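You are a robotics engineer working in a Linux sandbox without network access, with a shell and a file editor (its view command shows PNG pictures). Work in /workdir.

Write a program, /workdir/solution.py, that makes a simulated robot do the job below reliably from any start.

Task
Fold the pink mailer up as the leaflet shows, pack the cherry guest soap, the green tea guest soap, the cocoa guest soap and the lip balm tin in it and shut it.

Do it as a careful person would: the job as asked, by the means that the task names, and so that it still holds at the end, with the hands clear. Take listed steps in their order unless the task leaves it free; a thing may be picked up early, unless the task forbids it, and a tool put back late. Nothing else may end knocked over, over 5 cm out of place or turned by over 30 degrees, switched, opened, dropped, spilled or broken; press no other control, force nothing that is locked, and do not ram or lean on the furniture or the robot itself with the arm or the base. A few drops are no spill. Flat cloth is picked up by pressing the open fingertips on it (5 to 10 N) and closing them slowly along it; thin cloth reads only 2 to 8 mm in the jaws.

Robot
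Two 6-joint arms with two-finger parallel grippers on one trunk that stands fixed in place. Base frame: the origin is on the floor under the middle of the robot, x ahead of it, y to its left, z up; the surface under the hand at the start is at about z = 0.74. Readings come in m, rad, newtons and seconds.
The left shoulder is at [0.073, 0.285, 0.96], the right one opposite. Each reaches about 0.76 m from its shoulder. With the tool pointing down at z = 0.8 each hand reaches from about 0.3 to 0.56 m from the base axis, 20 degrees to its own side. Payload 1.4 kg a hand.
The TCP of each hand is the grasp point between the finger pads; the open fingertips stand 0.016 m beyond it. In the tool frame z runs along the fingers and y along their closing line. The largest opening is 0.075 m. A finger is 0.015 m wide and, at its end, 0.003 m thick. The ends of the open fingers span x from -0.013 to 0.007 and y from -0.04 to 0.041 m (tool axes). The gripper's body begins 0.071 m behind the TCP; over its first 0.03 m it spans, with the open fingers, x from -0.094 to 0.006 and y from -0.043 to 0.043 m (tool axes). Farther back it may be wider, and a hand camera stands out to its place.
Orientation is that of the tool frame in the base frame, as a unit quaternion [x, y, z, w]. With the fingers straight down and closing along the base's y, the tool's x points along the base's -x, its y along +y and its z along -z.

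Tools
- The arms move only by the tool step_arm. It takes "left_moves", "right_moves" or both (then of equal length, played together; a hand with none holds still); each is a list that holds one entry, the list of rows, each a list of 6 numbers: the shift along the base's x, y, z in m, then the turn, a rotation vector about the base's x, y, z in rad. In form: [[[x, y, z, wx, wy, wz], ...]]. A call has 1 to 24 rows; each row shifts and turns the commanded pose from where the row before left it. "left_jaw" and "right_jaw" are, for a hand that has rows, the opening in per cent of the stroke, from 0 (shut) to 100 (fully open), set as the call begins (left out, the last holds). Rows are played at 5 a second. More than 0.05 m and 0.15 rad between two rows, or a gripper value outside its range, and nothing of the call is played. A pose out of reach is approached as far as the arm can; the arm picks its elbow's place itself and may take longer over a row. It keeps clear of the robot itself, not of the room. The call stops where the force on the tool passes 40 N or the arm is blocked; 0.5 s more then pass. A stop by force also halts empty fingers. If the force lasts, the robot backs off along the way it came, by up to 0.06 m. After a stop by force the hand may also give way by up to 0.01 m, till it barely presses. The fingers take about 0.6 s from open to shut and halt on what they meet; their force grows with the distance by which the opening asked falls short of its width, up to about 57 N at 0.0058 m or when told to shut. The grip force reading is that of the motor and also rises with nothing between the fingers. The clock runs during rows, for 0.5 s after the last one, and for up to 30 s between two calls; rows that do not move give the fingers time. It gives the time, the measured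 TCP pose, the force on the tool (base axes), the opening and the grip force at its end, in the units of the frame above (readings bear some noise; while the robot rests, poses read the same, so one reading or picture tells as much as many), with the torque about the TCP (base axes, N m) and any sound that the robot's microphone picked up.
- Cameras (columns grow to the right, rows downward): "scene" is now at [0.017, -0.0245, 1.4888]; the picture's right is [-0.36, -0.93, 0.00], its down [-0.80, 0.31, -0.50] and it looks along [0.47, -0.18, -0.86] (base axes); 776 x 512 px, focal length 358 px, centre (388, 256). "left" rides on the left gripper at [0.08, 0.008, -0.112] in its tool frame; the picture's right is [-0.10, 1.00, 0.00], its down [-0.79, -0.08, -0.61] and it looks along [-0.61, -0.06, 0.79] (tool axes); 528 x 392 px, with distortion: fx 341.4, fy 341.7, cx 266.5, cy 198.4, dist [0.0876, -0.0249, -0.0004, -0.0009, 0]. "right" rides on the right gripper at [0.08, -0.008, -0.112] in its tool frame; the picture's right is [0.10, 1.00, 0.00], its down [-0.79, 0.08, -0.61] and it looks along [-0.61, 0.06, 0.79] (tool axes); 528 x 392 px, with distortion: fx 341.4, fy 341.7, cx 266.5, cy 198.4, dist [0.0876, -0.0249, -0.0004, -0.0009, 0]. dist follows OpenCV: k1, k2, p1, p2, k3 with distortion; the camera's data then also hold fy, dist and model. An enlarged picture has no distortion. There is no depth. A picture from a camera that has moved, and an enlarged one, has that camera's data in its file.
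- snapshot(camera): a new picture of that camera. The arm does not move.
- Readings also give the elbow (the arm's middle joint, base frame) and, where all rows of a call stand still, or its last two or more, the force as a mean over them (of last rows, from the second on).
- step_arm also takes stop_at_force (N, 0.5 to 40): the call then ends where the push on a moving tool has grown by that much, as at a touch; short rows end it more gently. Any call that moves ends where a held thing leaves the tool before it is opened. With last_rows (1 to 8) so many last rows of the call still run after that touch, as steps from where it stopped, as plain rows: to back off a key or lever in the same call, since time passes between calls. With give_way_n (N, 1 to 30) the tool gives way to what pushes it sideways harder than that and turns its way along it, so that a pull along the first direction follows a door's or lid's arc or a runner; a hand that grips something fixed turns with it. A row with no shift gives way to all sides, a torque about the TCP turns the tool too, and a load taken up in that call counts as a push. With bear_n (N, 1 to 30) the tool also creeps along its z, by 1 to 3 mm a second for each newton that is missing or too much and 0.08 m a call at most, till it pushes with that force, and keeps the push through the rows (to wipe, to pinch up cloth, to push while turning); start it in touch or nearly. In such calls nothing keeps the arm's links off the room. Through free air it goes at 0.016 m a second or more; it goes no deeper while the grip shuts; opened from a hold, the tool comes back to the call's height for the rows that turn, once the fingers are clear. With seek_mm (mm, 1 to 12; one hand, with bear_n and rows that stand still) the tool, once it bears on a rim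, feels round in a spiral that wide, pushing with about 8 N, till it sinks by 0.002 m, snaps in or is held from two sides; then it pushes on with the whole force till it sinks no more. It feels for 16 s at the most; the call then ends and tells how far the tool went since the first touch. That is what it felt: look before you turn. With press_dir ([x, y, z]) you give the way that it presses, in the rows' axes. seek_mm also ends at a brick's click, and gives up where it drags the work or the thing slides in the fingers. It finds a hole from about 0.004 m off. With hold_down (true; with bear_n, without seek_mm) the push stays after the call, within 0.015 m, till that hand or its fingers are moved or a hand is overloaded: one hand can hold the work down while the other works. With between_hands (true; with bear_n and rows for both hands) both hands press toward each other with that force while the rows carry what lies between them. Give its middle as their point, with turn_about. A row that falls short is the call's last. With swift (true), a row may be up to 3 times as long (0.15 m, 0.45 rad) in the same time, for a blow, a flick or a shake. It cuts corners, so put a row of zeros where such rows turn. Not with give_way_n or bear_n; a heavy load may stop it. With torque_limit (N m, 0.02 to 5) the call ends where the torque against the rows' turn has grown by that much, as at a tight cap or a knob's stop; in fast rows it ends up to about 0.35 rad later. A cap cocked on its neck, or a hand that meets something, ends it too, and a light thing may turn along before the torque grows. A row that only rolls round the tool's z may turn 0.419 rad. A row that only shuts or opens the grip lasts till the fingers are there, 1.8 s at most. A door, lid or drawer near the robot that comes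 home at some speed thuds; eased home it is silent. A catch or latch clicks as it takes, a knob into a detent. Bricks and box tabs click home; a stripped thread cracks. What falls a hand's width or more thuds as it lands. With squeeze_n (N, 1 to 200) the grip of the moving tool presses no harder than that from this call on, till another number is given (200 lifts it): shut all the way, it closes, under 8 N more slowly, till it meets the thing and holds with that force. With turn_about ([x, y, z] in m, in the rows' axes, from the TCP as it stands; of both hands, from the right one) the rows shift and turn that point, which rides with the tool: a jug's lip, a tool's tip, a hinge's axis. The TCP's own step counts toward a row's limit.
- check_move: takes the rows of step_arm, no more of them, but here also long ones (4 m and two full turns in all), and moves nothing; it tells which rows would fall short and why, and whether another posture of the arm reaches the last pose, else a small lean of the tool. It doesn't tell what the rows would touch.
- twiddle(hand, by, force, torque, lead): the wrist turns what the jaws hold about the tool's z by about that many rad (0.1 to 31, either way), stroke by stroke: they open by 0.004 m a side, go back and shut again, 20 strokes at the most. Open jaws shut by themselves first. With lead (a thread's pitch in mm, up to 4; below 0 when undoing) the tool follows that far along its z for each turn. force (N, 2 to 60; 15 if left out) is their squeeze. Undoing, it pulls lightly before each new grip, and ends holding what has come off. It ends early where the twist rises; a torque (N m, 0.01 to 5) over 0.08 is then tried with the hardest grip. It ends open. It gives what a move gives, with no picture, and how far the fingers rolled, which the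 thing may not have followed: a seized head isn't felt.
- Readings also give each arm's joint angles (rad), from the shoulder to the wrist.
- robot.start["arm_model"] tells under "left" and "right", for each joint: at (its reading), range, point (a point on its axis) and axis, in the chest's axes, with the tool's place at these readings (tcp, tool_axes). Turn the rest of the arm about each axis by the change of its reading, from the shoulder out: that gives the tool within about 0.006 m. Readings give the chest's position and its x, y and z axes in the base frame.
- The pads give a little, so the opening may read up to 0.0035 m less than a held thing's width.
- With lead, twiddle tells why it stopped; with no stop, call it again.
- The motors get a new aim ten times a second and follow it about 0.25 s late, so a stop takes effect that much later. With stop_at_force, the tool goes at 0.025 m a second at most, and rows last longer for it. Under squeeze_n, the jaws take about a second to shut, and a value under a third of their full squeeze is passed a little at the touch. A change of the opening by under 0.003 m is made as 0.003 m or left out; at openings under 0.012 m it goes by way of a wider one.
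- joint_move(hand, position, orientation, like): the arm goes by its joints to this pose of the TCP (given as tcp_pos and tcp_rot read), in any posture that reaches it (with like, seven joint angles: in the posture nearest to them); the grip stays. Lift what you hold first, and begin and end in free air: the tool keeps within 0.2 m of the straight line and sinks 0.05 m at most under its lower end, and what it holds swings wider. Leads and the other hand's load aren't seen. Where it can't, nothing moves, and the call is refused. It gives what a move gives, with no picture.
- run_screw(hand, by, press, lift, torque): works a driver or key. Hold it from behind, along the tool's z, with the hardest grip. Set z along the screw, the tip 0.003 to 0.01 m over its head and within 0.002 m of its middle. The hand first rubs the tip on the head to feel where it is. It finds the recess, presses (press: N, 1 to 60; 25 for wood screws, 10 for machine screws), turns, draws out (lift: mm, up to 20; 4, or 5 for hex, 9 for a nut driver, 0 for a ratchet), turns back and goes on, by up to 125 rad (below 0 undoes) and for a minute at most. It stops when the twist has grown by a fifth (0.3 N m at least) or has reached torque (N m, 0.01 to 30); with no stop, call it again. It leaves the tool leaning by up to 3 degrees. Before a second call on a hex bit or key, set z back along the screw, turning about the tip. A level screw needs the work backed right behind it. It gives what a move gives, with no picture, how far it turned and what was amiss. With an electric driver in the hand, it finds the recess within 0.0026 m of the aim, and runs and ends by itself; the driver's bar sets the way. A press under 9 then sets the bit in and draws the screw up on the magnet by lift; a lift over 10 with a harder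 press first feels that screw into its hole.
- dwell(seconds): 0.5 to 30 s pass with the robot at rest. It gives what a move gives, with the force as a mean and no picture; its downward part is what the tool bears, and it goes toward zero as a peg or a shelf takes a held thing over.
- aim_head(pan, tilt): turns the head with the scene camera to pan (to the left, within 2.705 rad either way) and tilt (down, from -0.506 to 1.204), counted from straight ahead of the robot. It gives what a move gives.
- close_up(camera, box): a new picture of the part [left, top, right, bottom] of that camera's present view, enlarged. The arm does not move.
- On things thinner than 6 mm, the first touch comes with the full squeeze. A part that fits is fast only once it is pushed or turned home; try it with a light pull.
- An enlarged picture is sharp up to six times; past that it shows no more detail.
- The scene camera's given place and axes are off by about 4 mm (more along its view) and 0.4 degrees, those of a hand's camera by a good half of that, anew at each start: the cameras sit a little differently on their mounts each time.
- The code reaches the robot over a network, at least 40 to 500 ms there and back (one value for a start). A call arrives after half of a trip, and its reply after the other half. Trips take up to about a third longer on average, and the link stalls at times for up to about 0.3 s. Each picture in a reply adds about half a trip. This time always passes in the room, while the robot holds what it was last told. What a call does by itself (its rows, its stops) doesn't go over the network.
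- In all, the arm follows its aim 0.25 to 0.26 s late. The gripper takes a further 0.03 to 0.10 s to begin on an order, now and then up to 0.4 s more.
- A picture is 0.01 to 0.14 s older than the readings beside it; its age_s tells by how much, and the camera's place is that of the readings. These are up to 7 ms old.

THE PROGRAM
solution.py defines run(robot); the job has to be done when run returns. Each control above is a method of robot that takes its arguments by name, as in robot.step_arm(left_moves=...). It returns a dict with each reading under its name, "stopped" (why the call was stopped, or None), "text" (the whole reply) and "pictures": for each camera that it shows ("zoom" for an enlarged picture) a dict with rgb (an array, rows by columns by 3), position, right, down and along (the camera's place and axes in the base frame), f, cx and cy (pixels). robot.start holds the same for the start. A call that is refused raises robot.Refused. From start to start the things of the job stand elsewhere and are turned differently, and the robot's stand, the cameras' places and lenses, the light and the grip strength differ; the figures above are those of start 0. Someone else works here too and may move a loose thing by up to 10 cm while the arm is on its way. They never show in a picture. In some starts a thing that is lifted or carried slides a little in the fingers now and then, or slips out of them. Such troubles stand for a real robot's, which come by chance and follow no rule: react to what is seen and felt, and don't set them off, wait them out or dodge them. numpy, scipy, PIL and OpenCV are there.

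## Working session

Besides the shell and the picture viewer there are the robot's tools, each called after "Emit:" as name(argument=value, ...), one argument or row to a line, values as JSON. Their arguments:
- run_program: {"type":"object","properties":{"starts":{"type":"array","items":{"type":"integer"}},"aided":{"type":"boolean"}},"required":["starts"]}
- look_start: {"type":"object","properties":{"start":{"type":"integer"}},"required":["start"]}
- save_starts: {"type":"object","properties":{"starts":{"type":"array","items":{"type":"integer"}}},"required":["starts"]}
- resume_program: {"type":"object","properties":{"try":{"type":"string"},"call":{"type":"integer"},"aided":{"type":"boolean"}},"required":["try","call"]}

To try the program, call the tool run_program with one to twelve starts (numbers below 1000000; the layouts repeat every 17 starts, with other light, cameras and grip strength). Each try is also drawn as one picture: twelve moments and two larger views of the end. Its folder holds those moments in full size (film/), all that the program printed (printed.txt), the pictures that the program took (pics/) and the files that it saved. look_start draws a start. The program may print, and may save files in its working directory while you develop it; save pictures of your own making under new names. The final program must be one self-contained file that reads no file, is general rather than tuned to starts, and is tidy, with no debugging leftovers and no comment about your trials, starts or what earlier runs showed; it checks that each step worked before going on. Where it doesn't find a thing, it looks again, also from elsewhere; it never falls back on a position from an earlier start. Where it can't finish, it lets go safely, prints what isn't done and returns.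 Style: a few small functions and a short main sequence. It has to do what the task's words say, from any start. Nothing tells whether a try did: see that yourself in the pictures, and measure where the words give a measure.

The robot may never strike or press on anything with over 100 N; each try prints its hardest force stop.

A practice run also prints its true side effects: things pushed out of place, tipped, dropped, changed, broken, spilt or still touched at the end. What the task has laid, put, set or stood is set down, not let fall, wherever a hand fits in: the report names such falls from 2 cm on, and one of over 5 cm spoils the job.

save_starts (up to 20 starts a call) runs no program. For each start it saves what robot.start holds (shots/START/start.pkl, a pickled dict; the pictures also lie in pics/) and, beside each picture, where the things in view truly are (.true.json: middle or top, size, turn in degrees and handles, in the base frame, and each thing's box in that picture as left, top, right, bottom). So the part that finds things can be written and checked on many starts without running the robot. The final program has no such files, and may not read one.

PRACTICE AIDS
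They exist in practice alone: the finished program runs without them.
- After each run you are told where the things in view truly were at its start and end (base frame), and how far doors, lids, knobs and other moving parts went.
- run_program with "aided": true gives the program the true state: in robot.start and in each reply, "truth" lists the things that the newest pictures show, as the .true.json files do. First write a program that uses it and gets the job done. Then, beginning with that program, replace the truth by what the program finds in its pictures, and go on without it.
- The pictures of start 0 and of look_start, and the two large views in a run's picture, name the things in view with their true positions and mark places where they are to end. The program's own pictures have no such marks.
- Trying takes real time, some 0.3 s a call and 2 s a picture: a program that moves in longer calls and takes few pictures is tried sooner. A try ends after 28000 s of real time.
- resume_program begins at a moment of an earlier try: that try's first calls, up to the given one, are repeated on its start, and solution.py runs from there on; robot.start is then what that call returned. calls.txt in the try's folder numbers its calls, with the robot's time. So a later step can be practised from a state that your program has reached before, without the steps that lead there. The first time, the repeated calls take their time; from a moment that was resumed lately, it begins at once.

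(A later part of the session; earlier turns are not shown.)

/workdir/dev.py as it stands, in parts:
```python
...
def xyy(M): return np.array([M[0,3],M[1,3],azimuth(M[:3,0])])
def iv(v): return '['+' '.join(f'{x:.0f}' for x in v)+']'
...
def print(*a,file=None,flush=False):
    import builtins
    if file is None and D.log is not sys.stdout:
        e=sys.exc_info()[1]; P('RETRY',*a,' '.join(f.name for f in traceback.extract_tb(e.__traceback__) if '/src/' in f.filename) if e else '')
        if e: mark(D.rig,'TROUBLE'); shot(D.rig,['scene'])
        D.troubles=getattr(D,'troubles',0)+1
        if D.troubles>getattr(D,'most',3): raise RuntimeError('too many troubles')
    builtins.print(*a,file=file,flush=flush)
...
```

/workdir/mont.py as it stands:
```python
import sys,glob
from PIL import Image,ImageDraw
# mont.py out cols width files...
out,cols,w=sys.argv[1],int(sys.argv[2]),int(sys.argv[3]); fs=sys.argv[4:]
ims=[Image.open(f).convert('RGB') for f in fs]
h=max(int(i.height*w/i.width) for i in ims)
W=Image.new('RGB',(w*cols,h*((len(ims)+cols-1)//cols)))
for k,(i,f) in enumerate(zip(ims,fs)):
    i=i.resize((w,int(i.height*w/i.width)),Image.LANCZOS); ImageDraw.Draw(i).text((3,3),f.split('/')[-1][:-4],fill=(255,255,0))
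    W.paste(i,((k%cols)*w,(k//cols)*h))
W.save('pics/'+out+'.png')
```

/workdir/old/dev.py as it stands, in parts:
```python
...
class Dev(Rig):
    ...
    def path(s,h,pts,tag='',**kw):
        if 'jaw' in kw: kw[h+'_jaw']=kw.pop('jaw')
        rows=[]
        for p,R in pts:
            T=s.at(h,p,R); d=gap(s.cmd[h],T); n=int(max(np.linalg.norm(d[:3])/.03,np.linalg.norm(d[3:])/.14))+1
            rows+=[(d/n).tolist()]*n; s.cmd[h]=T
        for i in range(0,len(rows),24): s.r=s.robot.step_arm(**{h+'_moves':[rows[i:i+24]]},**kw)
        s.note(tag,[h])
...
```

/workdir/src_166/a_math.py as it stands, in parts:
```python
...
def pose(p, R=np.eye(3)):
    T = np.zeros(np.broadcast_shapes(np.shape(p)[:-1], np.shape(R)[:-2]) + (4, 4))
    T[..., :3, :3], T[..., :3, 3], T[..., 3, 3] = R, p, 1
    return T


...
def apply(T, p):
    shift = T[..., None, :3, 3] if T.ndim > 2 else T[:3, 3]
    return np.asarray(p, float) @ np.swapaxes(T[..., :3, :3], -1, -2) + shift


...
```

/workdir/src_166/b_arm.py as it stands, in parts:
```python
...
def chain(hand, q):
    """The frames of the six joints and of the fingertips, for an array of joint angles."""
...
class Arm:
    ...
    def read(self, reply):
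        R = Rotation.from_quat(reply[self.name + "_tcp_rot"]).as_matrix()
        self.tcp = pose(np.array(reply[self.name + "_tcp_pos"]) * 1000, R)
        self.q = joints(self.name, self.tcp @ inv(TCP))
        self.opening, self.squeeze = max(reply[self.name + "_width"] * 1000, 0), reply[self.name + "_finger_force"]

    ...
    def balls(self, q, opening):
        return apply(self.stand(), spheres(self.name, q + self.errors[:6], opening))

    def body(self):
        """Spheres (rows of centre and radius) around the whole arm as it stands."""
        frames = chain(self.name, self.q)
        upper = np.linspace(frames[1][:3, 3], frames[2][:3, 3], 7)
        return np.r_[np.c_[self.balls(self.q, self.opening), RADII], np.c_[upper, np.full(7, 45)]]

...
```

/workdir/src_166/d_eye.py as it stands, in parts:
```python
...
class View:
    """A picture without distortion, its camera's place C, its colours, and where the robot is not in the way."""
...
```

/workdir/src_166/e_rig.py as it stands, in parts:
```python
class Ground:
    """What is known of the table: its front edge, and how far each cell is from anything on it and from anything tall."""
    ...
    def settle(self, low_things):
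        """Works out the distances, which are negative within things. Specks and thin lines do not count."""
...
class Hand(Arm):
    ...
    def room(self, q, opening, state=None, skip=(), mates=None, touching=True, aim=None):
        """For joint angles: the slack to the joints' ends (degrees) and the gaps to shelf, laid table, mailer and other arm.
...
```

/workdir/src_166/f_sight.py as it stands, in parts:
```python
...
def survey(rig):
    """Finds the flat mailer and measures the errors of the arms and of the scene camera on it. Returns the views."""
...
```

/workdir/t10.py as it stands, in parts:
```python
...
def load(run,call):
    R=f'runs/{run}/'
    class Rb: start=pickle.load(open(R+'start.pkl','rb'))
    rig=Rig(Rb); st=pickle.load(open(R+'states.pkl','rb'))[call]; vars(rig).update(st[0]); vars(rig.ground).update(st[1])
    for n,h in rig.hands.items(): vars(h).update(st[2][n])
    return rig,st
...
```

```bash
cd /workdir; cat t10.py | head -60; ls runs/166_start234 runs/166_start234/pics | head -60; sed -n 1,30p runs/166_start234/log.txt | cut -c1-260; cat runs/166_start234/printed.txt | head -20; cat dev.py | head -150
```

```text
exec(open('dev.py').read())
def load(run,call):
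    R=f'runs/{run}/'
    class Rb: start=pickle.load(open(R+'start.pkl','rb'))
    rig=Rig(Rb); st=pickle.load(open(R+'states.pkl','rb'))[call]; vars(rig).update(st[0]); vars(rig.ground).update(st[1])
    for n,h in rig.hands.items(): vars(h).update(st[2][n])
    return rig,st
if __name__=='__main__':
  for s,call,goal in ((220,128,(377,-137,-2)),):
    rig,st=load(f'165_start{s}',call)
    items=pickle.load(open(f'runs/165_start{s}/survey.pkl','rb'))[1]
    print({k:iv(v) for k,v in items.items()})
    print([ (t['name'],t.get('centre'),t.get('size'),t.get('yaw')) for t in rig.reply['truth'] if 'mailer' not in t['name']])
    h=rig.hands['left']; G=pose(TABLE*Z)@slide(*goal)
    for M in [rig.M,*between(rig.M,G,6)]:
        q=h.command(carry(h,-2*Z),M); balls=h.balls(q,3)
        g=rig.ground.gap(balls)-RADII
        rim=apply(M,MAILER.edges(panels(np.eye(4),rig.angles))[0])
        gr=rig.ground.gap(rim)
        print(iv(xyy(M)),'hand',g.min().round(),g.argmin(),iv(balls[g.argmin()]),'lowest',(balls[:,2]-RADII)[~AT_TIP].min().round()-TABLE,'rim',gr.min(),iv(rim[gr.argmin()]))
    h=rig.hands['right']; print('right',iv(h.tip()[:3,3]))
runs/166_start234:
calls.txt
f024s.png
film
film.png
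log.txt
pics
printed.txt
solution.py
start.pkl
states.pkl
survey.pkl
survey.txt
track086.pkl
track089.pkl
track099.pkl
track102.pkl
track105.pkl
track115.pkl
track119.pkl
track125.pkl
track144.pkl
track147.pkl
track158.pkl
track176.pkl
track185.pkl
track188.pkl
track195.pkl
track201.pkl
track205.pkl
track216.pkl
track220.pkl
track223.pkl
track226.pkl
track232.pkl
track237.pkl
track241.pkl
track248.pkl
track254.pkl
track257.pkl
track268.pkl
track295.pkl
track298.pkl
track309.pkl
track343.pkl
track357.pkl
track378.pkl
track400.pkl
track422.pkl
track435.pkl
track441.pkl
track447.pkl
track457.pkl
track463.pkl
track469.pkl
track481.pkl
track484.pkl
track505.pkl

runs/166_start234/pics:
=== 0 survey t=0 real=0
RETRY Trouble: stopped in row 8 (left hand): the force on the tool passed its limit at 68 N (the readings are from after the stop); the commanded pose is now the measured one. attempt find_things survey calibrate travel go play require
=== 24 TROUBLE t=28 real=29
26 let_go/withdraw l[21 425 144]P[-0 0 0] 
27 let_go/withdraw l[21 425 144]P[-0 0 0] 
   NOTE the left forearm leant on something, up to 30 N
28 let_go/withdraw l[2 431 167]P[4 30 12] 
   NOTE the left forearm leant on something, up to 31 N
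29 park/travel l[-46 519 187]P[-0 0 1] 
=== 30 survey t=35 real=35
gauge [13.3 -4.4  0.2]
=== 83 lay_out t=109 real=126
   place l [386 -164 4] -> [416 -164 -14] 1.7 [33 39 21 99] [32 218 28 99] rim [38 39 42 45]
   place r [386 -164 4] -> [386 -134 22] 19.8 [2 15 21 99] [34 163 28 99] rim [38 34 33 18 8]
   choose l lay_out/drag 0.1 20>-40 [41 166 32 29 99]
   choose r lay_out/drag 0.1 20>-40 [53 107 33 30 99]
86 track  321/0.71 moved [-0 -2 1] err [-0.1 -1.9  0.7]  
89 track  351/0.74 moved [-0 2 0] err [-0.1 -0.4  0.7]  
90 drag/touch_down l[31 122 15]P[1 -0 -2] 
91 drag/touch_down l[28 126 4]P[1 -0 -5] 
92 drag/touch_down r[32 127 15]P[1 -1 -6] 
93 drag/touch_down r[27 127 4]P[1 -1 -6] 
94 lay_out/drag l[95 105 5]P[2 -1 -5] r[20 132 4]P[-2 0 -5]  M[384 -158 -3 0]
95 drag/withdraw l[58 122 30]P[-1 0 5] 
96 drag/withdraw r[23 128 37]P[-1 1 4] 
99 track  440/0.76 moved [-3 1 2] err [ 1.  -1.6  0.3]  
   place l [398 -164 -2] -> [413 -164 -14] 1.6 [34 37 21 99] [32 215 28 99] rim [35 38 45]
   place r [398 -164 -2] -> [398 -134 22] 18.4 [4 25 21 99] [27 177 28 99] rim [35 38 38 29 19 2]
   choose l lay_out/drag 0.1 20>-40 [42 191 32 29 99]
   choose r lay_out/drag 0.1 20>-40 [51 102 33 31 99]
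Trouble: stopped in row 8 (left hand): the force on the tool passed its limit at 68 N (the readings are from after the stop); the commanded pose is now the measured one.
import glob,pickle,os,copy,time,sys,traceback,inspect as _ins
for _f in sorted(glob.glob('/workdir/src/*.py')): exec(compile(open(_f).read(),_f,'exec'))
np.set_printoptions(precision=1,suppress=True,linewidth=220)
SN={'front':'F','back':'B','lid':'L','tuck':'T'}
for _h in SIDE:
    for _a,_b in (('outer','o'),('top','t'),('inner','i'),('front_ear','fe'),('back_ear','be'),('wing','w')): SN[f'{_h}_{_a}']=_h[0]+_b
def tname(n):
    n=n[12:].replace(' wall','').replace('lid wing','wing'); return 'tuck' if 'tuck' in n else n.replace(' ','_')
def xyy(M): return np.array([M[0,3],M[1,3],azimuth(M[:3,0])])
def iv(v): return '['+' '.join(f'{x:.0f}' for x in v)+']'
class D: film=(); when=lambda who:True; log=sys.stdout; n=0; rig=None; seen={}; shown={}; mt=None; lastmt=None; items={}; t0=time.time(); gauge=np.zeros(3); states={}
def P(*a): print(*a,file=D.log,flush=True)
def caller():
    fr=[f.name for f in traceback.extract_stack() if '/src/' in f.filename and f.name not in ('send','play','go','do','bear','<lambda>','<listcomp>')]
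    return '/'.join(fr[-2:])
def truth(r):
    for t in r.get('truth') or []:
        if t['name']=='pink mailer': D.mt=(round(t['centre'][0]*1e3),round(t['centre'][1]*1e3),round(t['yaw']+90),round(t['tilt']))
        elif 'now' in t: D.seen[tname(t['name'])]=t['now']
        elif ('soap' in t['name'] or 'tin' in t['name'] or 'board' in t['name']) and 'centre' in t and 'goal' not in t['name']: D.items[t['name']]=(*np.round(np.array(t['centre'])*1e3),t['yaw']+90,t['tilt'])
def changes():
    c={k:v for k,v in D.seen.items() if abs(v-D.shown.get(k,0))>1.4}; D.shown.update(c)
    o=' '.join(f'{SN.get(k,k)}={v:.0f}' for k,v in c.items())
    if D.mt and (D.lastmt is None or max(abs(np.array(D.mt)-D.lastmt))>1): o+=f' M{iv(D.mt)}'; D.lastmt=D.mt
    for k,v in D.items.items():
        if k in D.shown and max(abs(np.array(v)-D.shown[k]))>3: o+=f' {k[:5]}{iv(v)}'; D.shown[k]=v
        D.shown.setdefault(k,v)
    return o
class Spy:
    def __init__(s,robot): s.robot,s.start,s.Refused=robot,robot.start,robot.Refused; truth(s.start)
    def __getattr__(s,k):
        def f(**kw):
            D.n+=1; r=getattr(s.robot,k)(**kw); truth(r); return r
        return f
_send=Rig.send
def shot(s,cams=None):
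    for cam in cams or D.film:
        if cam=='scene':
            first=s.robot.start['pictures']['scene']; p=apply(inv(s.scene)@s.M,grid([-130,260],[-230,230],[0,170])); px=p[:,:2]/p[:,2:]*first['f']+[first['cx'],first['cy']]
            size=np.array(first['rgb'].shape[1::-1]); box=[*np.clip(px.min(0),0,size-80),*np.clip(px.max(0),80,size)]
        else: box=[0,0,528,392]
        n=D.n; cv2.imwrite(f'f{n:03d}{cam[0]}.png',s.robot.close_up(camera=cam,box=[int(k) for k in box])['pictures']['zoom']['rgb'][...,::-1])
def send(s,aims,**kw):
    r=_send(s,aims,**kw); c=changes(); who=caller()
    if 'travel' in who:
        for h in aims:
            if abs((h.aim-h.q)/FRICTION).max()>5: P('   OFF',h.name[0],np.degrees(h.aim-h.q))
        if not c and not r and 'reach' not in s.reply['text'] and 'leant' not in s.reply['text']: return r
    if r and 'left the tool' not in r:
        P('   STOPPED',*[f'{h.name[0]} q{iv(np.degrees(h.q))} aim{iv(np.degrees(p[-1]))}' for h,p in aims.items()],[k for k in s.reply if ' ' in k and len(k)>20])
        if 'reach' in r:
            h,p=next(iter(aims.items())); A,B=chain(h.name,np.array([h.q,p[-1]]))[6]@TCP
            P('   CHECK',s.robot.check_move(**{h.name+'_moves':[[(gap(A,B)/[1000,1000,1000,1,1,1]).tolist()]]})['text'][:400].replace('\n',' '))
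    odd=[l for l in s.reply['text'].split('\n') if ('reach' in l or 'leant' in l or 'short' in l or 'itself' in l) and 'pink' not in l]
    if odd: P('   NOTE',' | '.join(odd)[:330])
    o=f'{D.n} {who} '
    for i,h in enumerate(aims):
        F=(h.push()@(s.M@h.mirror)[:3,:3])
        if i==0 or h.bearing is None: o+=f"{h.name[0]}{iv(h.place()[:3,3])}P{iv(F)}"+(f"w{h.opening:.1f}/{h.squeeze:.0f} " if 1<h.opening<72 else ' ')
    P(o+c+(f' STOP {r[:200]}' if r else '')+(f" [{s.reply['heard']}]" if s.reply.get('heard') else ''))
    lag=max(abs(h.aim-h.q).max() for h in s.hands.values())
    if lag>0.16: P(f'   LAG {lag:.2f}')
    if D.film and D.when(who): shot(s)
    return r
Rig.send=send
_renew=Hand.renew_aim
def renew(s):
    a=np.degrees(s.aim-s.q); _renew(s); P('   RENEW',s.name[0],caller(),a,np.degrees(s.aim-s.q),changes())
Hand.renew_aim=renew
_track=track
def track(rig,views,loose={}):
    global fit
    f0=fit; res=[]
    def spyfit(*a): r=f0(*a); res.append(f'{r[2]}/{r[3]:.2f}'); return r
    fit=spyfit; before=xyy(rig.M)
    try: ok=_track(rig,views,loose)
    finally: fit=f0
    err=xyy(rig.M)-np.array(D.mt[:3])-D.gauge if D.mt else 0
    bad=' '.join(f'{SN[k]}{rig.angles.get(k,0):.0f}({v:.0f})' for k,v in D.seen.items() if abs(rig.angles.get(k,0)-v)>5 or k in loose)
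    P(f'{D.n} track {"" if ok else "FAIL"}',*res,'moved',iv(xyy(rig.M)-before),'err',err,bad,changes())
    pickle.dump((before,rig.M,rig.angles,dict(D.seen),D.mt,D.gauge,loose,[(v.picture,v.C,v.balls) for v in views]),open(f'track{D.n:03d}.pkl','wb'))
    return ok
_choose=Hand.choose
def ways(h,k):
    R=k.T[:3,:3]; return f"{np.degrees(np.arccos(-R[2,2])):.0f}>{azimuth(R[:,2]):.0f}"
def choose(s,keys,cost=0,**kw):
    r=_choose(s,keys,cost,**kw); m=np.min([s.room(s.posture(k.T),k.jaw,k.state,**kw) for k in r[0]],0)
    P(f'   choose {s.name[0]} {caller()} {r[2]:.1f}',ways(s,r[0][0]),iv(m)); return r
Hand.choose=choose
_sweep=sweep
def sweep(h,stages,*a,**kw):
    ks=_sweep(h,stages,*a,**kw); P('   sweep',h.name[0],*[ways(h,k) for k in ks],iv(np.min([h.room(h.posture(k.T),k.jaw,k.state,**kw) for k in ks],0))); return ks
_best=best_way
def best_way(rig,jobs,*a,**kw):
    way,c=_best(rig,jobs,*a,**kw); M=way[-1] if len(way) else rig.M
    P('   place',jobs[0][0].name[0],iv(xyy(rig.M)),'->',iv(xyy(M)),f'{c:.1f}',*[iv(np.min([h.room(h.posture(k.T,M),k.jaw,mates=()) for g,k in jobs if g is h],0)[:4]) for h in dict(jobs)],"rim",iv(rig.ground.gap(apply(np.array([rig.M,*way]),MAILER.edges(panels(np.eye(4),rig.angles))[0])).min(1))); return way,c
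def snapshot(rig):
    return copy.deepcopy(({k:v for k,v in vars(rig).items() if k not in ('robot','reply','hands','ground')},vars(rig.ground),{n:{k:v for k,v in vars(h).items() if k not in ('rig','radii')} for n,h in rig.hands.items()},D.gauge))
def restore(rig,st):
    st[0].setdefault('goods',{})
    vars(rig).update(st[0]); vars(rig.ground).update(st[1]); D.gauge=st[3]
    for n,h in rig.hands.items(): vars(h).update(st[2][n]); h.read(rig.reply); h.aim=h.aim
def mark(rig,name):
    D.states[D.n]=snapshot(rig); pickle.dump(D.states,open('states.pkl','wb')); P(f'=== {D.n} {name} t={rig.reply["clock"]:.0f} real={time.time()-D.t0:.0f}')
def marked(name):
    f=globals()[name]
    def g(a,*b,**kw):
        rig=a if isinstance(a,Rig) else a.rig; mark(rig,name+('' if a is rig else ' '+a.name)); return f(a,*b,**kw)
    globals()[name]=g
_survey=survey
def survey(rig):
    log=D.log; D.log=open('survey.txt','a')
    try: views=_survey(rig); pickle.dump((rig.M,D.items,[(v.picture,v.C,v.balls) for v in views]),open("survey.pkl","wb"))
    finally: D.log=log
    D.gauge=xyy(rig.M)-D.mt[:3] if D.mt else D.gauge; P('gauge',D.gauge)
    return views
for _n in 'survey lay_out take_front_wall break_back_crease raise_back_wall raise_front_wall hold_box fold_ear prop_walls raise_flap roll_over lock set_box take_stock pack fold_wing fold_tuck shut_lid'.split():
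    if _n in globals(): marked(_n)
_run=run
def print(*a,file=None,flush=False):
    import builtins
    if file is None and D.log is not sys.stdout:
        e=sys.exc_info()[1]; P('RETRY',*a,' '.join(f.name for f in traceback.extract_tb(e.__traceback__) if '/src/' in f.filename) if e else '')
        if e: mark(D.rig,'TROUBLE'); shot(D.rig,['scene'])
        D.troubles=getattr(D,'troubles',0)+1
        if D.troubles>getattr(D,'most',3): raise RuntimeError('too many troubles')
    builtins.print(*a,file=file,flush=flush)
def whole(rig,first=0):
    steps=[find_things,fold_box,pack_goods,close_box][first:]
    while steps and attempt(rig,steps[0]): steps.pop(0)
    clear_hands(rig,False); P('LEFT',[s.__name__ for s in steps],{k:round(v) for k,v in D.seen.items()})
def session(robot,steps,resume=None):
    D.log=open('log.txt','w'); spy=Spy(robot)
    if resume:
        f=f'/workdir/runs/{resume[0]}/start.pkl'
        spy.start={**robot.start,'pictures':pickle.load(open(f if os.path.exists(f) else f'/workdir/shots/{resume[0].split("start")[1]}/start.pkl','rb'))['pictures']}
    pickle.dump(spy.start,open('start.pkl','wb')); rig=D.rig=Rig(spy)
    if resume: D.n=resume[1]; restore(rig,pickle.load(open(f'/workdir/runs/{resume[0]}/states.pkl','rb'))[resume[1]])
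    try:
        steps(rig); mark(rig,'END')
    except Exception as e:
        P('FAILED',repr(e),'' if isinstance(e,Trouble) else traceback.format_exc()[-900:],' '.join(f.name for f in traceback.extract_tb(e.__traceback__) if '/src/' in f.filename)); mark(rig,'FAILED')
```

```bash
cd /workdir; cat > t20.py <<'E'
exec(open('t10.py').read().split("if __name__")[0])
rig,st=load('166_start234',24)
h=rig.hands['left']
print(np.degrees(h.q), h.errors.round(3), xyy(rig.M))
fr=chain('left',h.q)
for f in fr: print(iv(f[:3,3]))
b=h.balls(h.q,75)
for B,c in zip(BALLS,b): print(iv(B),iv(c))
print(h.room(h.q,75,{},touching=False))
for t in rig.reply['truth']:
    if 'centre' in t: print(t['name'],t['centre'],t.get('size'),t.get('yaw'))
E
python3 t20.py; ls runs/166_start234/film; python3 mont.py m 2 800 runs/166_start234/f024s.png shots/234/pics/000_scene.png $(ls runs/166_start234/film/* | head -2)
```

```text
[-23.4  35.8 106.8  64.6 -51.8  37.2] [-0.   0.  -0.  -0.1 -0.  -0.  -0.3  0.5 -1.3 -0.   0.   0.   0.  -0.   0.5  0.  -0. ] [ 384.7 -164.1    4.1]
[60 300 960]
[78 308 960]
[220 369 1174]
[400 447 1016]
[369 434 950]
[369 434 950]
[365 259 884]
[6 0 1 -5 5 1] [339 271 873]
[6 -1 2 -15 7 1] [337 280 877]
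[6 -4 2 -26 9 1] [337 291 881]
[6 -17 2 -26 6 1] [342 298 872]
[6 -3 3 -42 9 1] [334 304 891]
[6 -16 3 -42 9 1] [339 311 881]
[6 -30 3 -40 7 1] [345 317 869]
[6 -4 6 -60 11 1] [330 320 899]
[6 -24 6 -60 11 1] [338 331 884]
[6 -46 6 -58 10 1] [346 341 866]
[6 -6 10 -80 13 1] [325 338 907]
[6 -35 10 -78 13 1] [336 352 884]
[6 -62 10 -76 13 1] [347 365 863]
[6 -85 12 -79 13 1] [353 381 847]
[6 -10 30 -100 15 0] [341 354 922]
[6 -44 30 -100 15 0] [354 373 896]
[6 -82 30 -101 15 0] [368 394 868]
[6 -10 0 -100 15 0] [369 350 932]
[6 -84 0 -111 20 0] [395 400 883]
[6 -44 0 -134 31 0] [378 397 926]
[6 -45 0 -177 33 0] [374 433 949]
[6 84 0 -137 20 0] [330 329 1023]
[6 45 0 -140 10 0] [344 353 996]
[6 10 0 -140 10 0] [357 372 970]
[3 -73 0 78 30 0] [434 462 921]
[3 -71 0 51 30 0] [442 465 946]
[3 -5 0 4 49 0] [403 448 1016]
[2 -60 0 195 38 0] [372 435 1061]
[2 -60 0 135 37 0] [338 420 1108]
[2 -60 0 75 40 0] [304 404 1155]
[6 0 -1 -5 5 -1] [410 261 901]
[6 -1 -2 -15 7 -1] [410 269 906]
[6 -4 -2 -26 9 -1] [410 280 910]
[6 -17 -2 -26 6 -1] [415 287 900]
[6 -3 -3 -42 9 -1] [409 293 920]
[6 -16 -3 -42 9 -1] [414 300 910]
[6 -30 -3 -40 7 -1] [419 306 899]
[6 -4 -6 -60 11 -1] [410 308 930]
[6 -24 -6 -60 11 -1] [418 319 915]
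[6 -46 -6 -58 10 -1] [426 329 898]
[6 -6 -10 -80 13 -1] [413 325 941]
[6 -35 -10 -78 13 -1] [424 339 919]
[6 -62 -10 -76 13 -1] [434 352 897]
[6 -85 -12 -79 13 -1] [444 367 883]
[6 -10 -30 -100 15 0] [396 346 943]
[6 -44 -30 -100 15 0] [409 364 918]
[6 -82 -30 -101 15 0] [423 386 890]
[ 23.4 150.7  93.8 236.1  99. ]
pink mailer [0.373, -0.16, 0.741] [0.206, 0.128, 0.003] -86.0
cherry guest soap [0.438, 0.176, 0.757] [0.042, 0.062, 0.018] 101.0
green tea guest soap [0.34, 0.156, 0.757] [0.042, 0.062, 0.018] 101.0
cocoa guest soap [0.433, -0.527, 0.757] [0.042, 0.062, 0.018] 73.0
lip balm tin [0.338, -0.497, 0.757] [0.038, 0.038, 0.018] 73.0
pink mailer left front ear [0.269, -0.039, 0.741] None None
pink mailer right front ear [0.289, -0.295, 0.741] None None
pink mailer right wall top [0.386, -0.329, 0.741] None None
pink mailer left wall top [0.359, 0.01, 0.741] None None
pink mailer right inner wall [0.389, -0.363, 0.741] None None
pink mailer left inner wall [0.357, 0.044, 0.741] None None
pink mailer right outer wall [0.383, -0.294, 0.741] None None
pink mailer left outer wall [0.362, -0.025, 0.741] None None
sample board [0.386, -0.512, 0.744] [0.08, 0.2, 0.008] 73.0
pink mailer front wall [0.278, -0.167, 0.741] None None
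00_0s.png
01_37s.png
02_59s.png
03_101s.png
04_151s.png
05_208s.png
06_259s.png
07_363s.png
08_505s.png
09_659s.png
10_736s.png
11_839s.pngTraceback (most recent call last):
  File "/workdir/mont.py", line 5, in <module>
    ims=[Image.open(f).convert('RGB') for f in fs]
         ~~~~~~~~~~^^^
    fp = builtins.open(filename, "rb")
FileNotFoundError: [Errno 2] No such file or directory: 'shots/234/pics/000_scene.png'
```

Emit:
look_start(
  start=234,
)

```text
clock: 0.0
left_tcp_pos: [0.2713, 0.0254, 0.9531]
left_tcp_rot: [0.003, 1.0, 0.004, 0.002]
left_force: [-0.1, 1.4, -0.2]
left_moment: [0.02, -0.04, -0.02]
left_width: 0.075
left_finger_force: 0.0
left_joint angles: [0.826, 0.403, 0.0, 1.445, 1.297, 1.578, 0.819]
left_elbow: [0.144, 0.2089, 1.203]
right_tcp_pos: [0.2966, -0.3479, 0.9522]
right_tcp_rot: [-0.005, 1.0, 0.003, 0.0]
right_force: [-0.2, -0.3, 0.2]
right_moment: [-0.01, -0.02, 0.02]
right_width: 0.075
right_finger_force: 0.1
right_joint angles: [-0.169, 0.054, 0.0, 1.881, 1.208, 1.566, -0.182]
right_elbow: [0.0941, -0.306, 1.2238]
chest position: [0.0, -0.0002, 0.9598]
chest axes: [[1.0, 0.0, 0.0], [0.0, 1.0, 0.0], [0.0, 0.0, 1.0]]
pictures: runs/167_start234/pics/000_scene.png, runs/167_start234/pics/000_right.png, runs/167_start234/pics/000_left.png
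```

View /workdir/runs/167_start234/pics/000_scene.png

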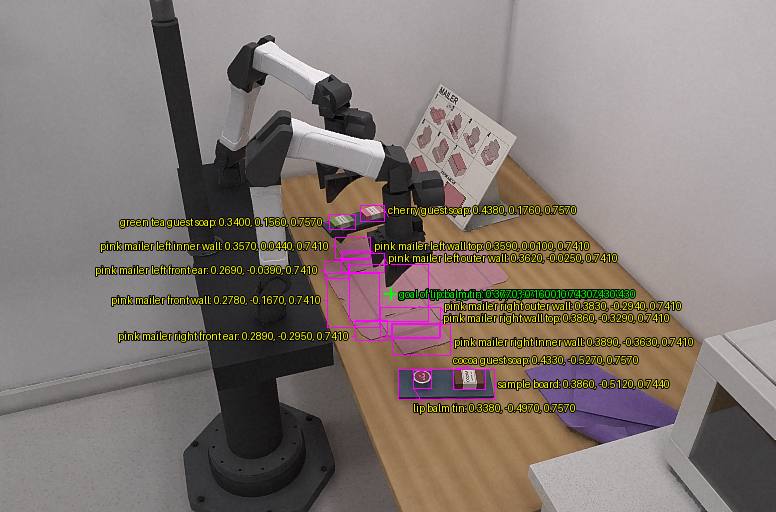

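```bash
cd /workdir; python3 - <<'E'
import pickle
s=pickle.load(open('runs/166_start234/start.pkl','rb'))
for t in s['truth']:
    if 'mailer ' not in t['name']: print(t)
E
python3 mont.py m 2 800 runs/166_start234/film/00_0s.png runs/166_start234/film/01_37s.png runs/166_start234/film/02_59s.png runs/166_start234/f024s.png
```

```text
{'name': 'pink mailer', 'centre': [0.373, -0.16, 0.741], 'size': [0.206, 0.128, 0.003], 'yaw': -86.0, 'tilt': 0, 'foot_top_z': [0.74, 0.743]}
{'name': 'cherry guest soap', 'centre': [0.438, 0.176, 0.757], 'size': [0.042, 0.062, 0.018], 'yaw': 101.0, 'tilt': 0, 'foot_top_z': [0.748, 0.766]}
{'name': 'green tea guest soap', 'centre': [0.34, 0.156, 0.757], 'size': [0.042, 0.062, 0.018], 'yaw': 101.0, 'tilt': 0, 'foot_top_z': [0.748, 0.766]}
{'name': 'cocoa guest soap', 'centre': [0.433, -0.527, 0.757], 'size': [0.042, 0.062, 0.018], 'yaw': 73.0, 'tilt': 0, 'foot_top_z': [0.748, 0.766]}
{'name': 'lip balm tin', 'centre': [0.338, -0.497, 0.757], 'size': [0.038, 0.038, 0.018], 'yaw': 73.0, 'tilt': 0, 'foot_top_z': [0.748, 0.766]}
{'name': 'sample board', 'centre': [0.386, -0.512, 0.744], 'size': [0.08, 0.2, 0.008], 'yaw': 73.0, 'tilt': 0, 'foot_top_z': [0.74, 0.748]}
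```

View /workdir/pics/m.png

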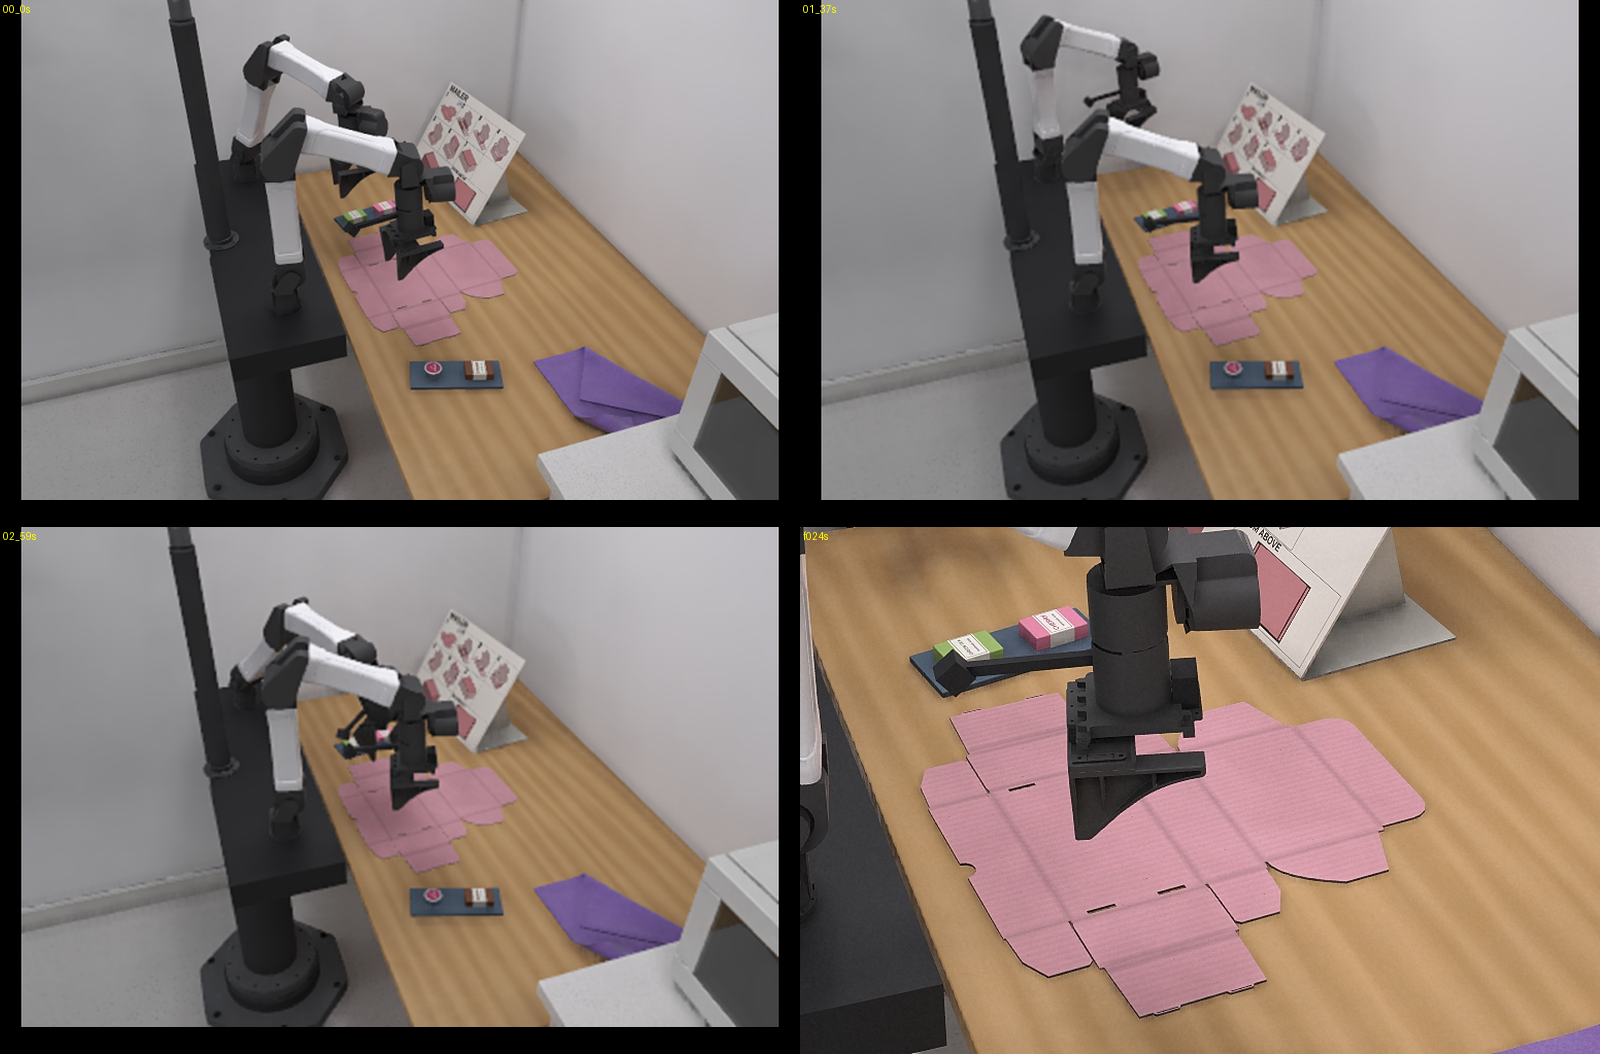

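```bash
cd /workdir; cat > t21.py <<'E'
exec(open('t10.py').read().split("if __name__")[0])
import glob
rig,st=load('166_start234',24); h=rig.hands['left']; b=h.body()
M,items,vs=pickle.load(open('runs/166_start234/survey.pkl','rb'))
ims=[]
for i,(p,C,balls) in enumerate(vs):
    im=np.ascontiguousarray(p['rgb'][...,::-1]).copy()
    c=apply(inv(C),b[:,:3])
    for (x,y,z),r in zip(c,b[:,3]):
        if z>50 and r>25: cv2.circle(im,(int(x/z*p['f']+p['cx']),int(y/z*p['f']+p['cy'])),int(r/z*p['f']),(0,0,255),1)
    cv2.imwrite(f'pics/s{i:02d}.png',im); print(i,im.shape,iv(C[:3,3]))
states=pickle.load(open('runs/166_start234/states.pkl','rb'))
rig2,_=load('166_start234',83)
g=rig2.ground.gap(b[:,:3])-b[:,3]; print(g.round())
E
python3 t21.py; python3 mont.py m 4 450 pics/s0[7-9].png pics/s20.png; cat src/d_eye.py
```

```text
0 (393, 528, 3) [353 70 1002]
1 (393, 528, 3) [189 110 962]
2 (393, 528, 3) [318 -79 1058]
3 (393, 528, 3) [412 132 971]
4 (393, 528, 3) [544 90 971]
5 (393, 528, 3) [217 -21 969]
6 (393, 528, 3) [425 119 1045]
7 (393, 528, 3) [244 -214 1022]
8 (393, 528, 3) [335 319 1039]
9 (393, 528, 3) [308 375 989]
10 (393, 528, 3) [250 -287 1055]
11 (393, 528, 3) [260 -489 967]
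12 (393, 528, 3) [520 -359 1044]
13 (393, 528, 3) [355 47 1030]
14 (393, 528, 3) [215 31 988]
15 (393, 528, 3) [440 -185 1090]
16 (393, 528, 3) [350 -319 1035]
17 (393, 528, 3) [218 -80 990]
18 (393, 528, 3) [364 -600 1065]
19 (393, 528, 3) [299 -674 988]
20 (512, 776, 3) [-35 -1509 1836]
[127. 135. 142. 132. 141. 131. 121. 138. 121. 102. 136. 111.  88.  71. 122.  97.  72. 112.  52.  50.  20. 143. 124. 106. -22. -28. -27.  19.  61. 113. 140. 147. 153. 149. 165. 159. 156. 148. 136. 128. 130. 115. 104.
  90. 112.  89.  68. 256. 266. 271. 245. 221. 207. 195.]


class Shape:
    """A thing made of flat convex parts: their planes, which of these show its colour, and points along their edges."""

    def __init__(self, outlines, height, creases=None):
        self.planes, self.coloured, rows = [], [], []
        for k, outline in enumerate(outlines):
            planes = prism(outline, 0, height, 0.2)
            folds = [(abs(planes @ [*at, 0, 1]) < 2) & (abs(planes[:, :3] @ axis) < 0.01)
                     for at, axis in creases[k]] if creases else [True]
            self.planes.append(planes)
            self.coloured.append(np.any(folds, 0) | (planes[:, 2] != 0))
            corners = hull(outline, 0.2)
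            for a, b in zip(corners, np.roll(corners, -1, 0)):
                count = int(norm(b - a) / (7 if creases else 3)) + 1
                rows += [(k, *a + (b - a) * (i + 0.5) / count, z, *unit(b - a), 0) for i in range(count) for z in (0, height)]
        rows = np.array(rows)
        self.owner, self.points, self.tangents = rows[:, 0].astype(int), rows[:, 1:4], rows[:, 4:]

    def edges(self, parts):
        R = parts[self.owner, :3, :3]
        return np.einsum("nij,nj->ni", R, self.points) + parts[self.owner, :3, 3], np.einsum("nij,nj->ni", R, self.tangents)

    def cast(self, parts, rays):
        """For rays from the origin: how many times their length they go to meet the thing, and whether it shows its colour."""
        depth, coloured = np.full(len(rays), np.inf), np.zeros(len(rays), bool)
        for planes, faces, T in zip(self.planes, self.coloured, parts):
            planes = np.float32(planes @ inv(T))
            slope = planes[:, :3] @ np.float32(rays.T) + 1e-9
            t = -planes[:, 3:] / slope
            entry = np.where(slope < 0, t, 0)
            near = entry.max(0)
            hit = (near < np.where(slope > 0, t, np.inf).min(0)) & (near < depth)
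            depth[hit], coloured[hit] = near[hit], faces[entry[:, hit].argmax(0)]
        return depth, coloured


MAILER = Shape([panel[3] for panel in PANELS.values()], CARD,
               [[(at, axis) for other, (parent, at, axis, _) in PANELS.items() if parent and name in (other, parent)]
                for name in PANELS])


def panels(M, angles):
    return np.array(list(frames(M, angles).values()))


def camera_pose(picture):
    u, _, vt = np.linalg.svd(np.array([picture["right"], picture["down"], picture["along"]], float).T)
    return pose(np.array(picture["position"]) * 1000, u @ vt)


class View:
    """A picture without distortion, its camera's place C, its colours, and where the robot is not in the way."""

    def __init__(self, picture, C, balls):
        self.picture, self.C, self.balls = picture, C, balls
        self.f, self.centre = picture["f"], np.array([picture["cx"], picture["cy"]])
        logs = np.log(cv2.GaussianBlur(np.float32(picture["rgb"]), (0, 0), 0.8) + 10)
        red, blue = logs[..., 0] - logs[..., 1], logs[..., 2] - logs[..., 1]
        wood = (red > 0.08) & (red < 0.45) & (blue < -0.2) & (red + blue > -0.3)
        usual = np.median(np.r_[np.c_[red[wood], blue[wood], logs[..., 1][wood]][::17], [(0.21, -0.35, 5)]], 0)
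        self.red, self.blue, self.light = red - float(usual[0] - 0.21), blue - float(usual[1] + 0.35), logs[..., 1] - float(usual[2])
        self.red[(picture["rgb"][..., 0] > 248) & (usual[2] > 5.32)] = 0.25
        self.pink = ramp(self.red + self.blue, -0.05, 0.29) * ramp(self.red - self.blue, -0.05, 0.05)
        self.wood = np.float32((abs(self.red - 0.23) < 0.12) & (self.blue < -0.23) & (abs(self.red + self.blue + 0.14) < 0.13))
        dark = np.uint8((self.light < -0.45) & (self.red < 0.16) & (self.red + self.blue < 0.15))
        size = int(np.clip(4 * self.f * C[2, 2] / (TABLE - C[2, 3]), 0, 60)) + 3
        dark, hidden = cv2.morphologyEx(dark, cv2.MORPH_OPEN, np.ones((size, size))), np.zeros_like(dark)
        for centre, radius in zip(apply(inv(C), balls[:, :3]), balls[:, 3]):
            if centre[2] > radius + 0.5 * norm(centre[:2]):
                cv2.circle(hidden, np.int32(self.pixels(centre)), int(self.f * radius * norm(centre) / centre[2] ** 2), 1, -1)
        self.free, self.clear = (np.float32(1 - cv2.dilate(mask, np.ones((7, 7)))) for mask in (hidden, hidden | dark))
        self.pinkness = (2 * self.pink - 1) * self.clear

    def pixels(self, points):
        return points[..., :2] / np.maximum(points[..., 2:], 1) * self.f + self.centre

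    def sample(self, image, points):
        """The image's values where these points (rows by columns, in the camera's frame) show; zero outside."""
        return cv2.remap(image, np.float32(self.pixels(points) - 0.5), None, cv2.INTER_LINEAR)

    def cover(self, M, angles):
        """The part of the picture that the mailer covers."""
        mask = np.zeros(self.pink.shape, np.uint8)
        for name, T in frames(inv(self.C) @ M, angles).items():
            corners = apply(T, [(*corner, CARD / 2) for corner in PANELS[name][3]])
            if corners[:, 2].min() > 20:
                cv2.fillPoly(mask, [np.int32(self.pixels(corners))], 1)
        return mask

    def match(self, shape, image, parts, reach):
        """Looks for the edges of the thing's colour near where they should be, with the parts given in the camera's frame.
        Returns the edge points found, the planes of sight through their finds, and how many should have been seen."""
        points, along = shape.edges(parts)
        mask = self.clear if shape is MAILER else self.free
        seen = np.flatnonzero(self.sample(mask, points[None])[0] > 0.99)
        across = unit(np.cross(points[seen], along[seen]))
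        (near, left), (far, right) = (shape.cast(parts, points[seen] + s * across) for s in (-0.4, 0.4))
        keep = (left != right) & (np.minimum(near, far) > 1 - 5 / norm(points[seen]))
        seen, across = seen[keep], (across * np.where(left, 1, -1)[:, None])[keep]
        if len(seen) < 10:
            return seen[:0], across[:0], 0
        s = np.arange(-30, 31) * max(reach / 20, 0.5 * np.median(points[seen, 2]) / self.f, 0.3)
        line = points[seen, None] + across[:, None] * s[:, None]
        values, clear, s = self.sample(image, line), self.sample(mask, line) > 0.99, s[3:-3]
        fall = (values[:, :-6] - values[:, 6:]) * (clear[:, :-6] & clear[:, 6:])
        best = np.argmax(fall * np.exp(-0.5 * (s / reach) ** 2), 1)
        peak = fall[np.arange(len(best)), best]
        weight = np.maximum(fall - 0.5 * peak[:, None], 1e-9) * (abs(np.arange(len(s)) - best[:, None]) < 6)
        offset = weight @ s / weight.sum(1)
        good = (peak > 0.4) & (abs(offset) < 2 * reach)
        sight = unit(np.cross(points[seen] + across * offset[:, None], along[seen]))
        return seen[good], sight[good], len(seen)


def fit(shape, views, images, place, spread, reaches):
    """The numbers x for which the thing's parts, at place(x), lie on the edges in the pictures; x is expected within spread.
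    Also returns the covariance of x, how many edge points fit, and their share of those that should be seen."""
    x, spread = np.zeros(len(spread)), np.array(spread, float)
    for reach in reaches:
        found = [view.match(shape, image, inv(view.C) @ place(x), reach) for view, image in zip(views, images)]

        def misfit(x):
            points = shape.edges(place(x))[0]
            return np.concatenate([(apply(inv(view.C), points[k]) * sight).sum(1) for view, (k, sight, _) in zip(views, found)])

        r, step = misfit(x), 0 * x
        J = np.array([(misfit(x + d) - r) / d.sum() for d in np.diag(spread / 1000)]).T
        for softness in (2, 1, 0.5, 0.35, 0.3):
            weighted = J.T / (1 + ((r + J @ step) / (reach * softness)) ** 2) / reach ** 2
            covariance = np.linalg.inv(weighted @ J + np.diag(spread ** -2))
            step = -covariance @ (weighted @ r + x / spread ** 2)
        x += step
    count = (abs(r + J @ step) < 0.75 * reaches[-1]).sum()
    return x, covariance, count, count / max(sum(f[2] for f in found), 1)


def seek(score, M, reach, turn, step, turn_step):
    """The place along the table near M with the best score, by grids that grow finer."""
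    for _ in range(3):
        shifts = np.arange(-(reach // step), reach // step + 1) * step
        places = M @ slide(*grid(shifts, shifts, np.arange(-(turn // turn_step), turn // turn_step + 1) * turn_step).T)
        scores = np.concatenate([score(np.float32(places[i:i + 2000])) for i in range(0, len(places), 2000)])
        M, reach, turn, step, turn_step = places[scores.argmax()], step, min(turn, turn_step), step / 2.5, turn_step / 2.5
    return M, scores.max()


def seek_mailer(views, M, angles, reach, turn):
    """The place near M where the mailer covers what is pink and leaves the wood around it bare."""
    marks = []
    for view in views:
        rays = apply(inv(view.C) @ M, grid(np.arange(-190, 380, 22), np.arange(-286, 287, 22), [0]))
        depth = MAILER.cast(inv(view.C) @ panels(M, angles), rays)[0]
        marks.append((apply(inv(M) @ view.C, rays * np.minimum(depth, 1)[:, None]), np.where(depth < 2, 1, -1),
                      (np.float32(view.pink > 0.7) * (view.red < 0.5) - view.wood) * view.clear))
    return seek(lambda places: sum(view.sample(image, apply(inv(view.C) @ places, points)) @ signs
                                   for view, (points, signs, image) in zip(views, marks)), M, reach, turn, 25, 10)
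```

View /workdir/pics/s20.png

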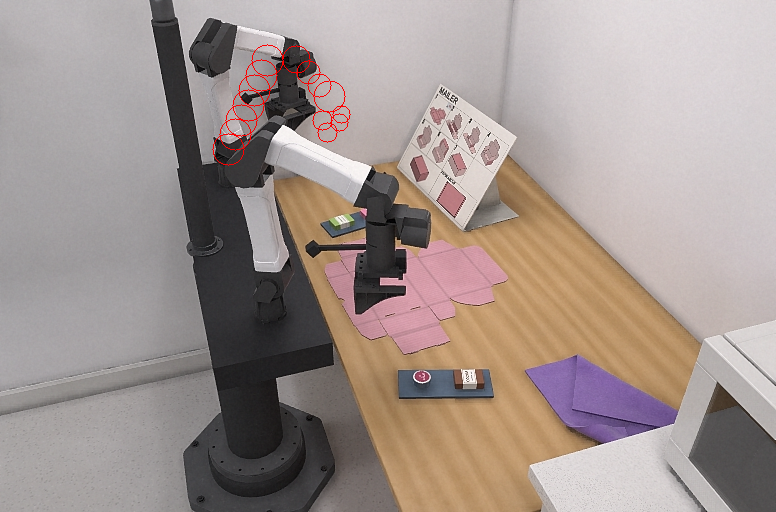

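```bash
cd /workdir; cat > t22.py <<'E'
exec(open('t10.py').read().split("if __name__")[0])
M,items,vs=pickle.load(open('runs/166_start234/survey.pkl','rb'))
p,C,_=vs[-1]
def on(u,v,z=740):
    d=C[:3,:3]@[(u-p['cx'])/p['f'],(v-p['cy'])/p['f'],1]; return C[:3,3]+d*(z-C[2,3])/d[2]
for u,v in ((510,157),(278,180),(400,167),(467,229),(700,335)): print(iv(on(u,v)))
import glob
seen={}
for R in sorted(glob.glob('runs/16[0-6]_start*')+glob.glob('runs/15*_start*'))[::-1]:
    s=int(R.split('start')[1])%17
    if s in seen or not os.path.exists(R+'/survey.pkl'): continue
    try: M,items,vs=pickle.load(open(R+'/survey.pkl','rb'))
    except Exception: continue
    seen[s]=R
print(sorted(seen.items()))
ims=[]
for s,R in sorted(seen.items()):
    M,items,vs=pickle.load(open(R+'/survey.pkl','rb'))
    g=Ground()
    for p,C,b in vs: g.add(View(p,C,b),M)
    g.settle([pose(np.array(v[:3])) for k,v in items.items() if 'board' not in k])
    im=np.zeros((220,340,3),np.uint8)+255
    im[g.distances[0]<0]=(200,200,200); im[g.distances[1]<0]=(0,0,200); im[g.seen[0]==0]//=2
    allb=np.concatenate([b for p,C,b in vs])
    for x,y,z,r in allb: cv2.circle(im,(int((y+900)/5),int(x/5)),int(r/5),(0,160,0),1)
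    print(s,R,iv(xyy(M)),'ymax',(allb[:,1]+allb[:,3]).max().round(),'ymin',(allb[:,1]-allb[:,3]).min().round(),'gap',(g.gap(allb[:,:3])-allb[:,3]).min().round(),'scene',iv(vs[-1][1][:3,3]))
    cv2.imwrite(f'pics/g{s:02d}.png',im[::-1,::-1])
E
python3 t22.py; python3 mont.py m 5 340 pics/g[01][0-9].png
```

```text
[1002 400 740]
[228 492 740]
[627 451 740]
[689 34 740]
[1024 -556 740]
[(0, 'runs/166_start221'), (1, 'runs/165_start222'), (2, 'runs/166_start206'), (3, 'runs/166_start241'), (4, 'runs/166_start242'), (5, 'runs/166_start226'), (6, 'runs/166_start227'), (7, 'runs/166_start228'), (8, 'runs/166_start229'), (10, 'runs/166_start231'), (11, 'runs/165_start215'), (12, 'runs/162_start12'), (13, 'runs/166_start234'), (14, 'runs/165_start218'), (15, 'runs/165_start219'), (16, 'runs/166_start220')]
0 runs/166_start221 [456 -182 -6] ymax 501.0 ymin -657.0 gap 69.0 scene [262 61 1895]
1 runs/165_start222 [468 53 23] ymax 462.0 ymin -582.0 gap 85.0 scene [95 -2 2176]
2 runs/166_start206 [306 -39 -17] ymax 504.0 ymin -617.0 gap 18.0 scene [14 -13 1902]
3 runs/166_start241 [435 -198 16] ymax 437.0 ymin -748.0 gap 77.0 scene [-31 -1453 1805]
4 runs/166_start242 [370 -62 -25] ymax 447.0 ymin -504.0 gap 88.0 scene [59 -1088 1688]
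5 runs/166_start226 [289 -125 -1] ymax 497.0 ymin -613.0 gap 75.0 scene [11 -13 1475]
6 runs/166_start227 [478 -180 -1] ymax 462.0 ymin -762.0 gap 81.0 scene [-137 204 1628]
7 runs/166_start228 [301 -36 -20] ymax 523.0 ymin -614.0 gap 24.0 scene [-259 -466 1551]
8 runs/166_start229 [310 -74 4] ymax 592.0 ymin -565.0 gap 54.0 scene [-4 -217 2225]
10 runs/166_start231 [469 -97 -23] ymax 498.0 ymin -614.0 gap 65.0 scene [297 302 1830]
11 runs/165_start215 [385 -43 -26] ymax 596.0 ymin -525.0 gap 43.0 scene [127 150 1859]
12 runs/162_start12 [318 45 -42] ymax 582.0 ymin -626.0 gap 42.0 scene [-596 -746 1405]
13 runs/166_start234 [386 -164 4] ymax 496.0 ymin -734.0 gap 37.0 scene [-35 -1509 1836]
14 runs/165_start218 [414 -112 -19] ymax 513.0 ymin -598.0 gap 71.0 scene [-248 -1094 2043]
15 runs/165_start219 [454 -88 29] ymax 439.0 ymin -665.0 gap 81.0 scene [-280 -1738 2032]
16 runs/166_start220 [439 -132 -4] ymax 499.0 ymin -623.0 gap 36.0 scene [-603 -1510 2206]
```

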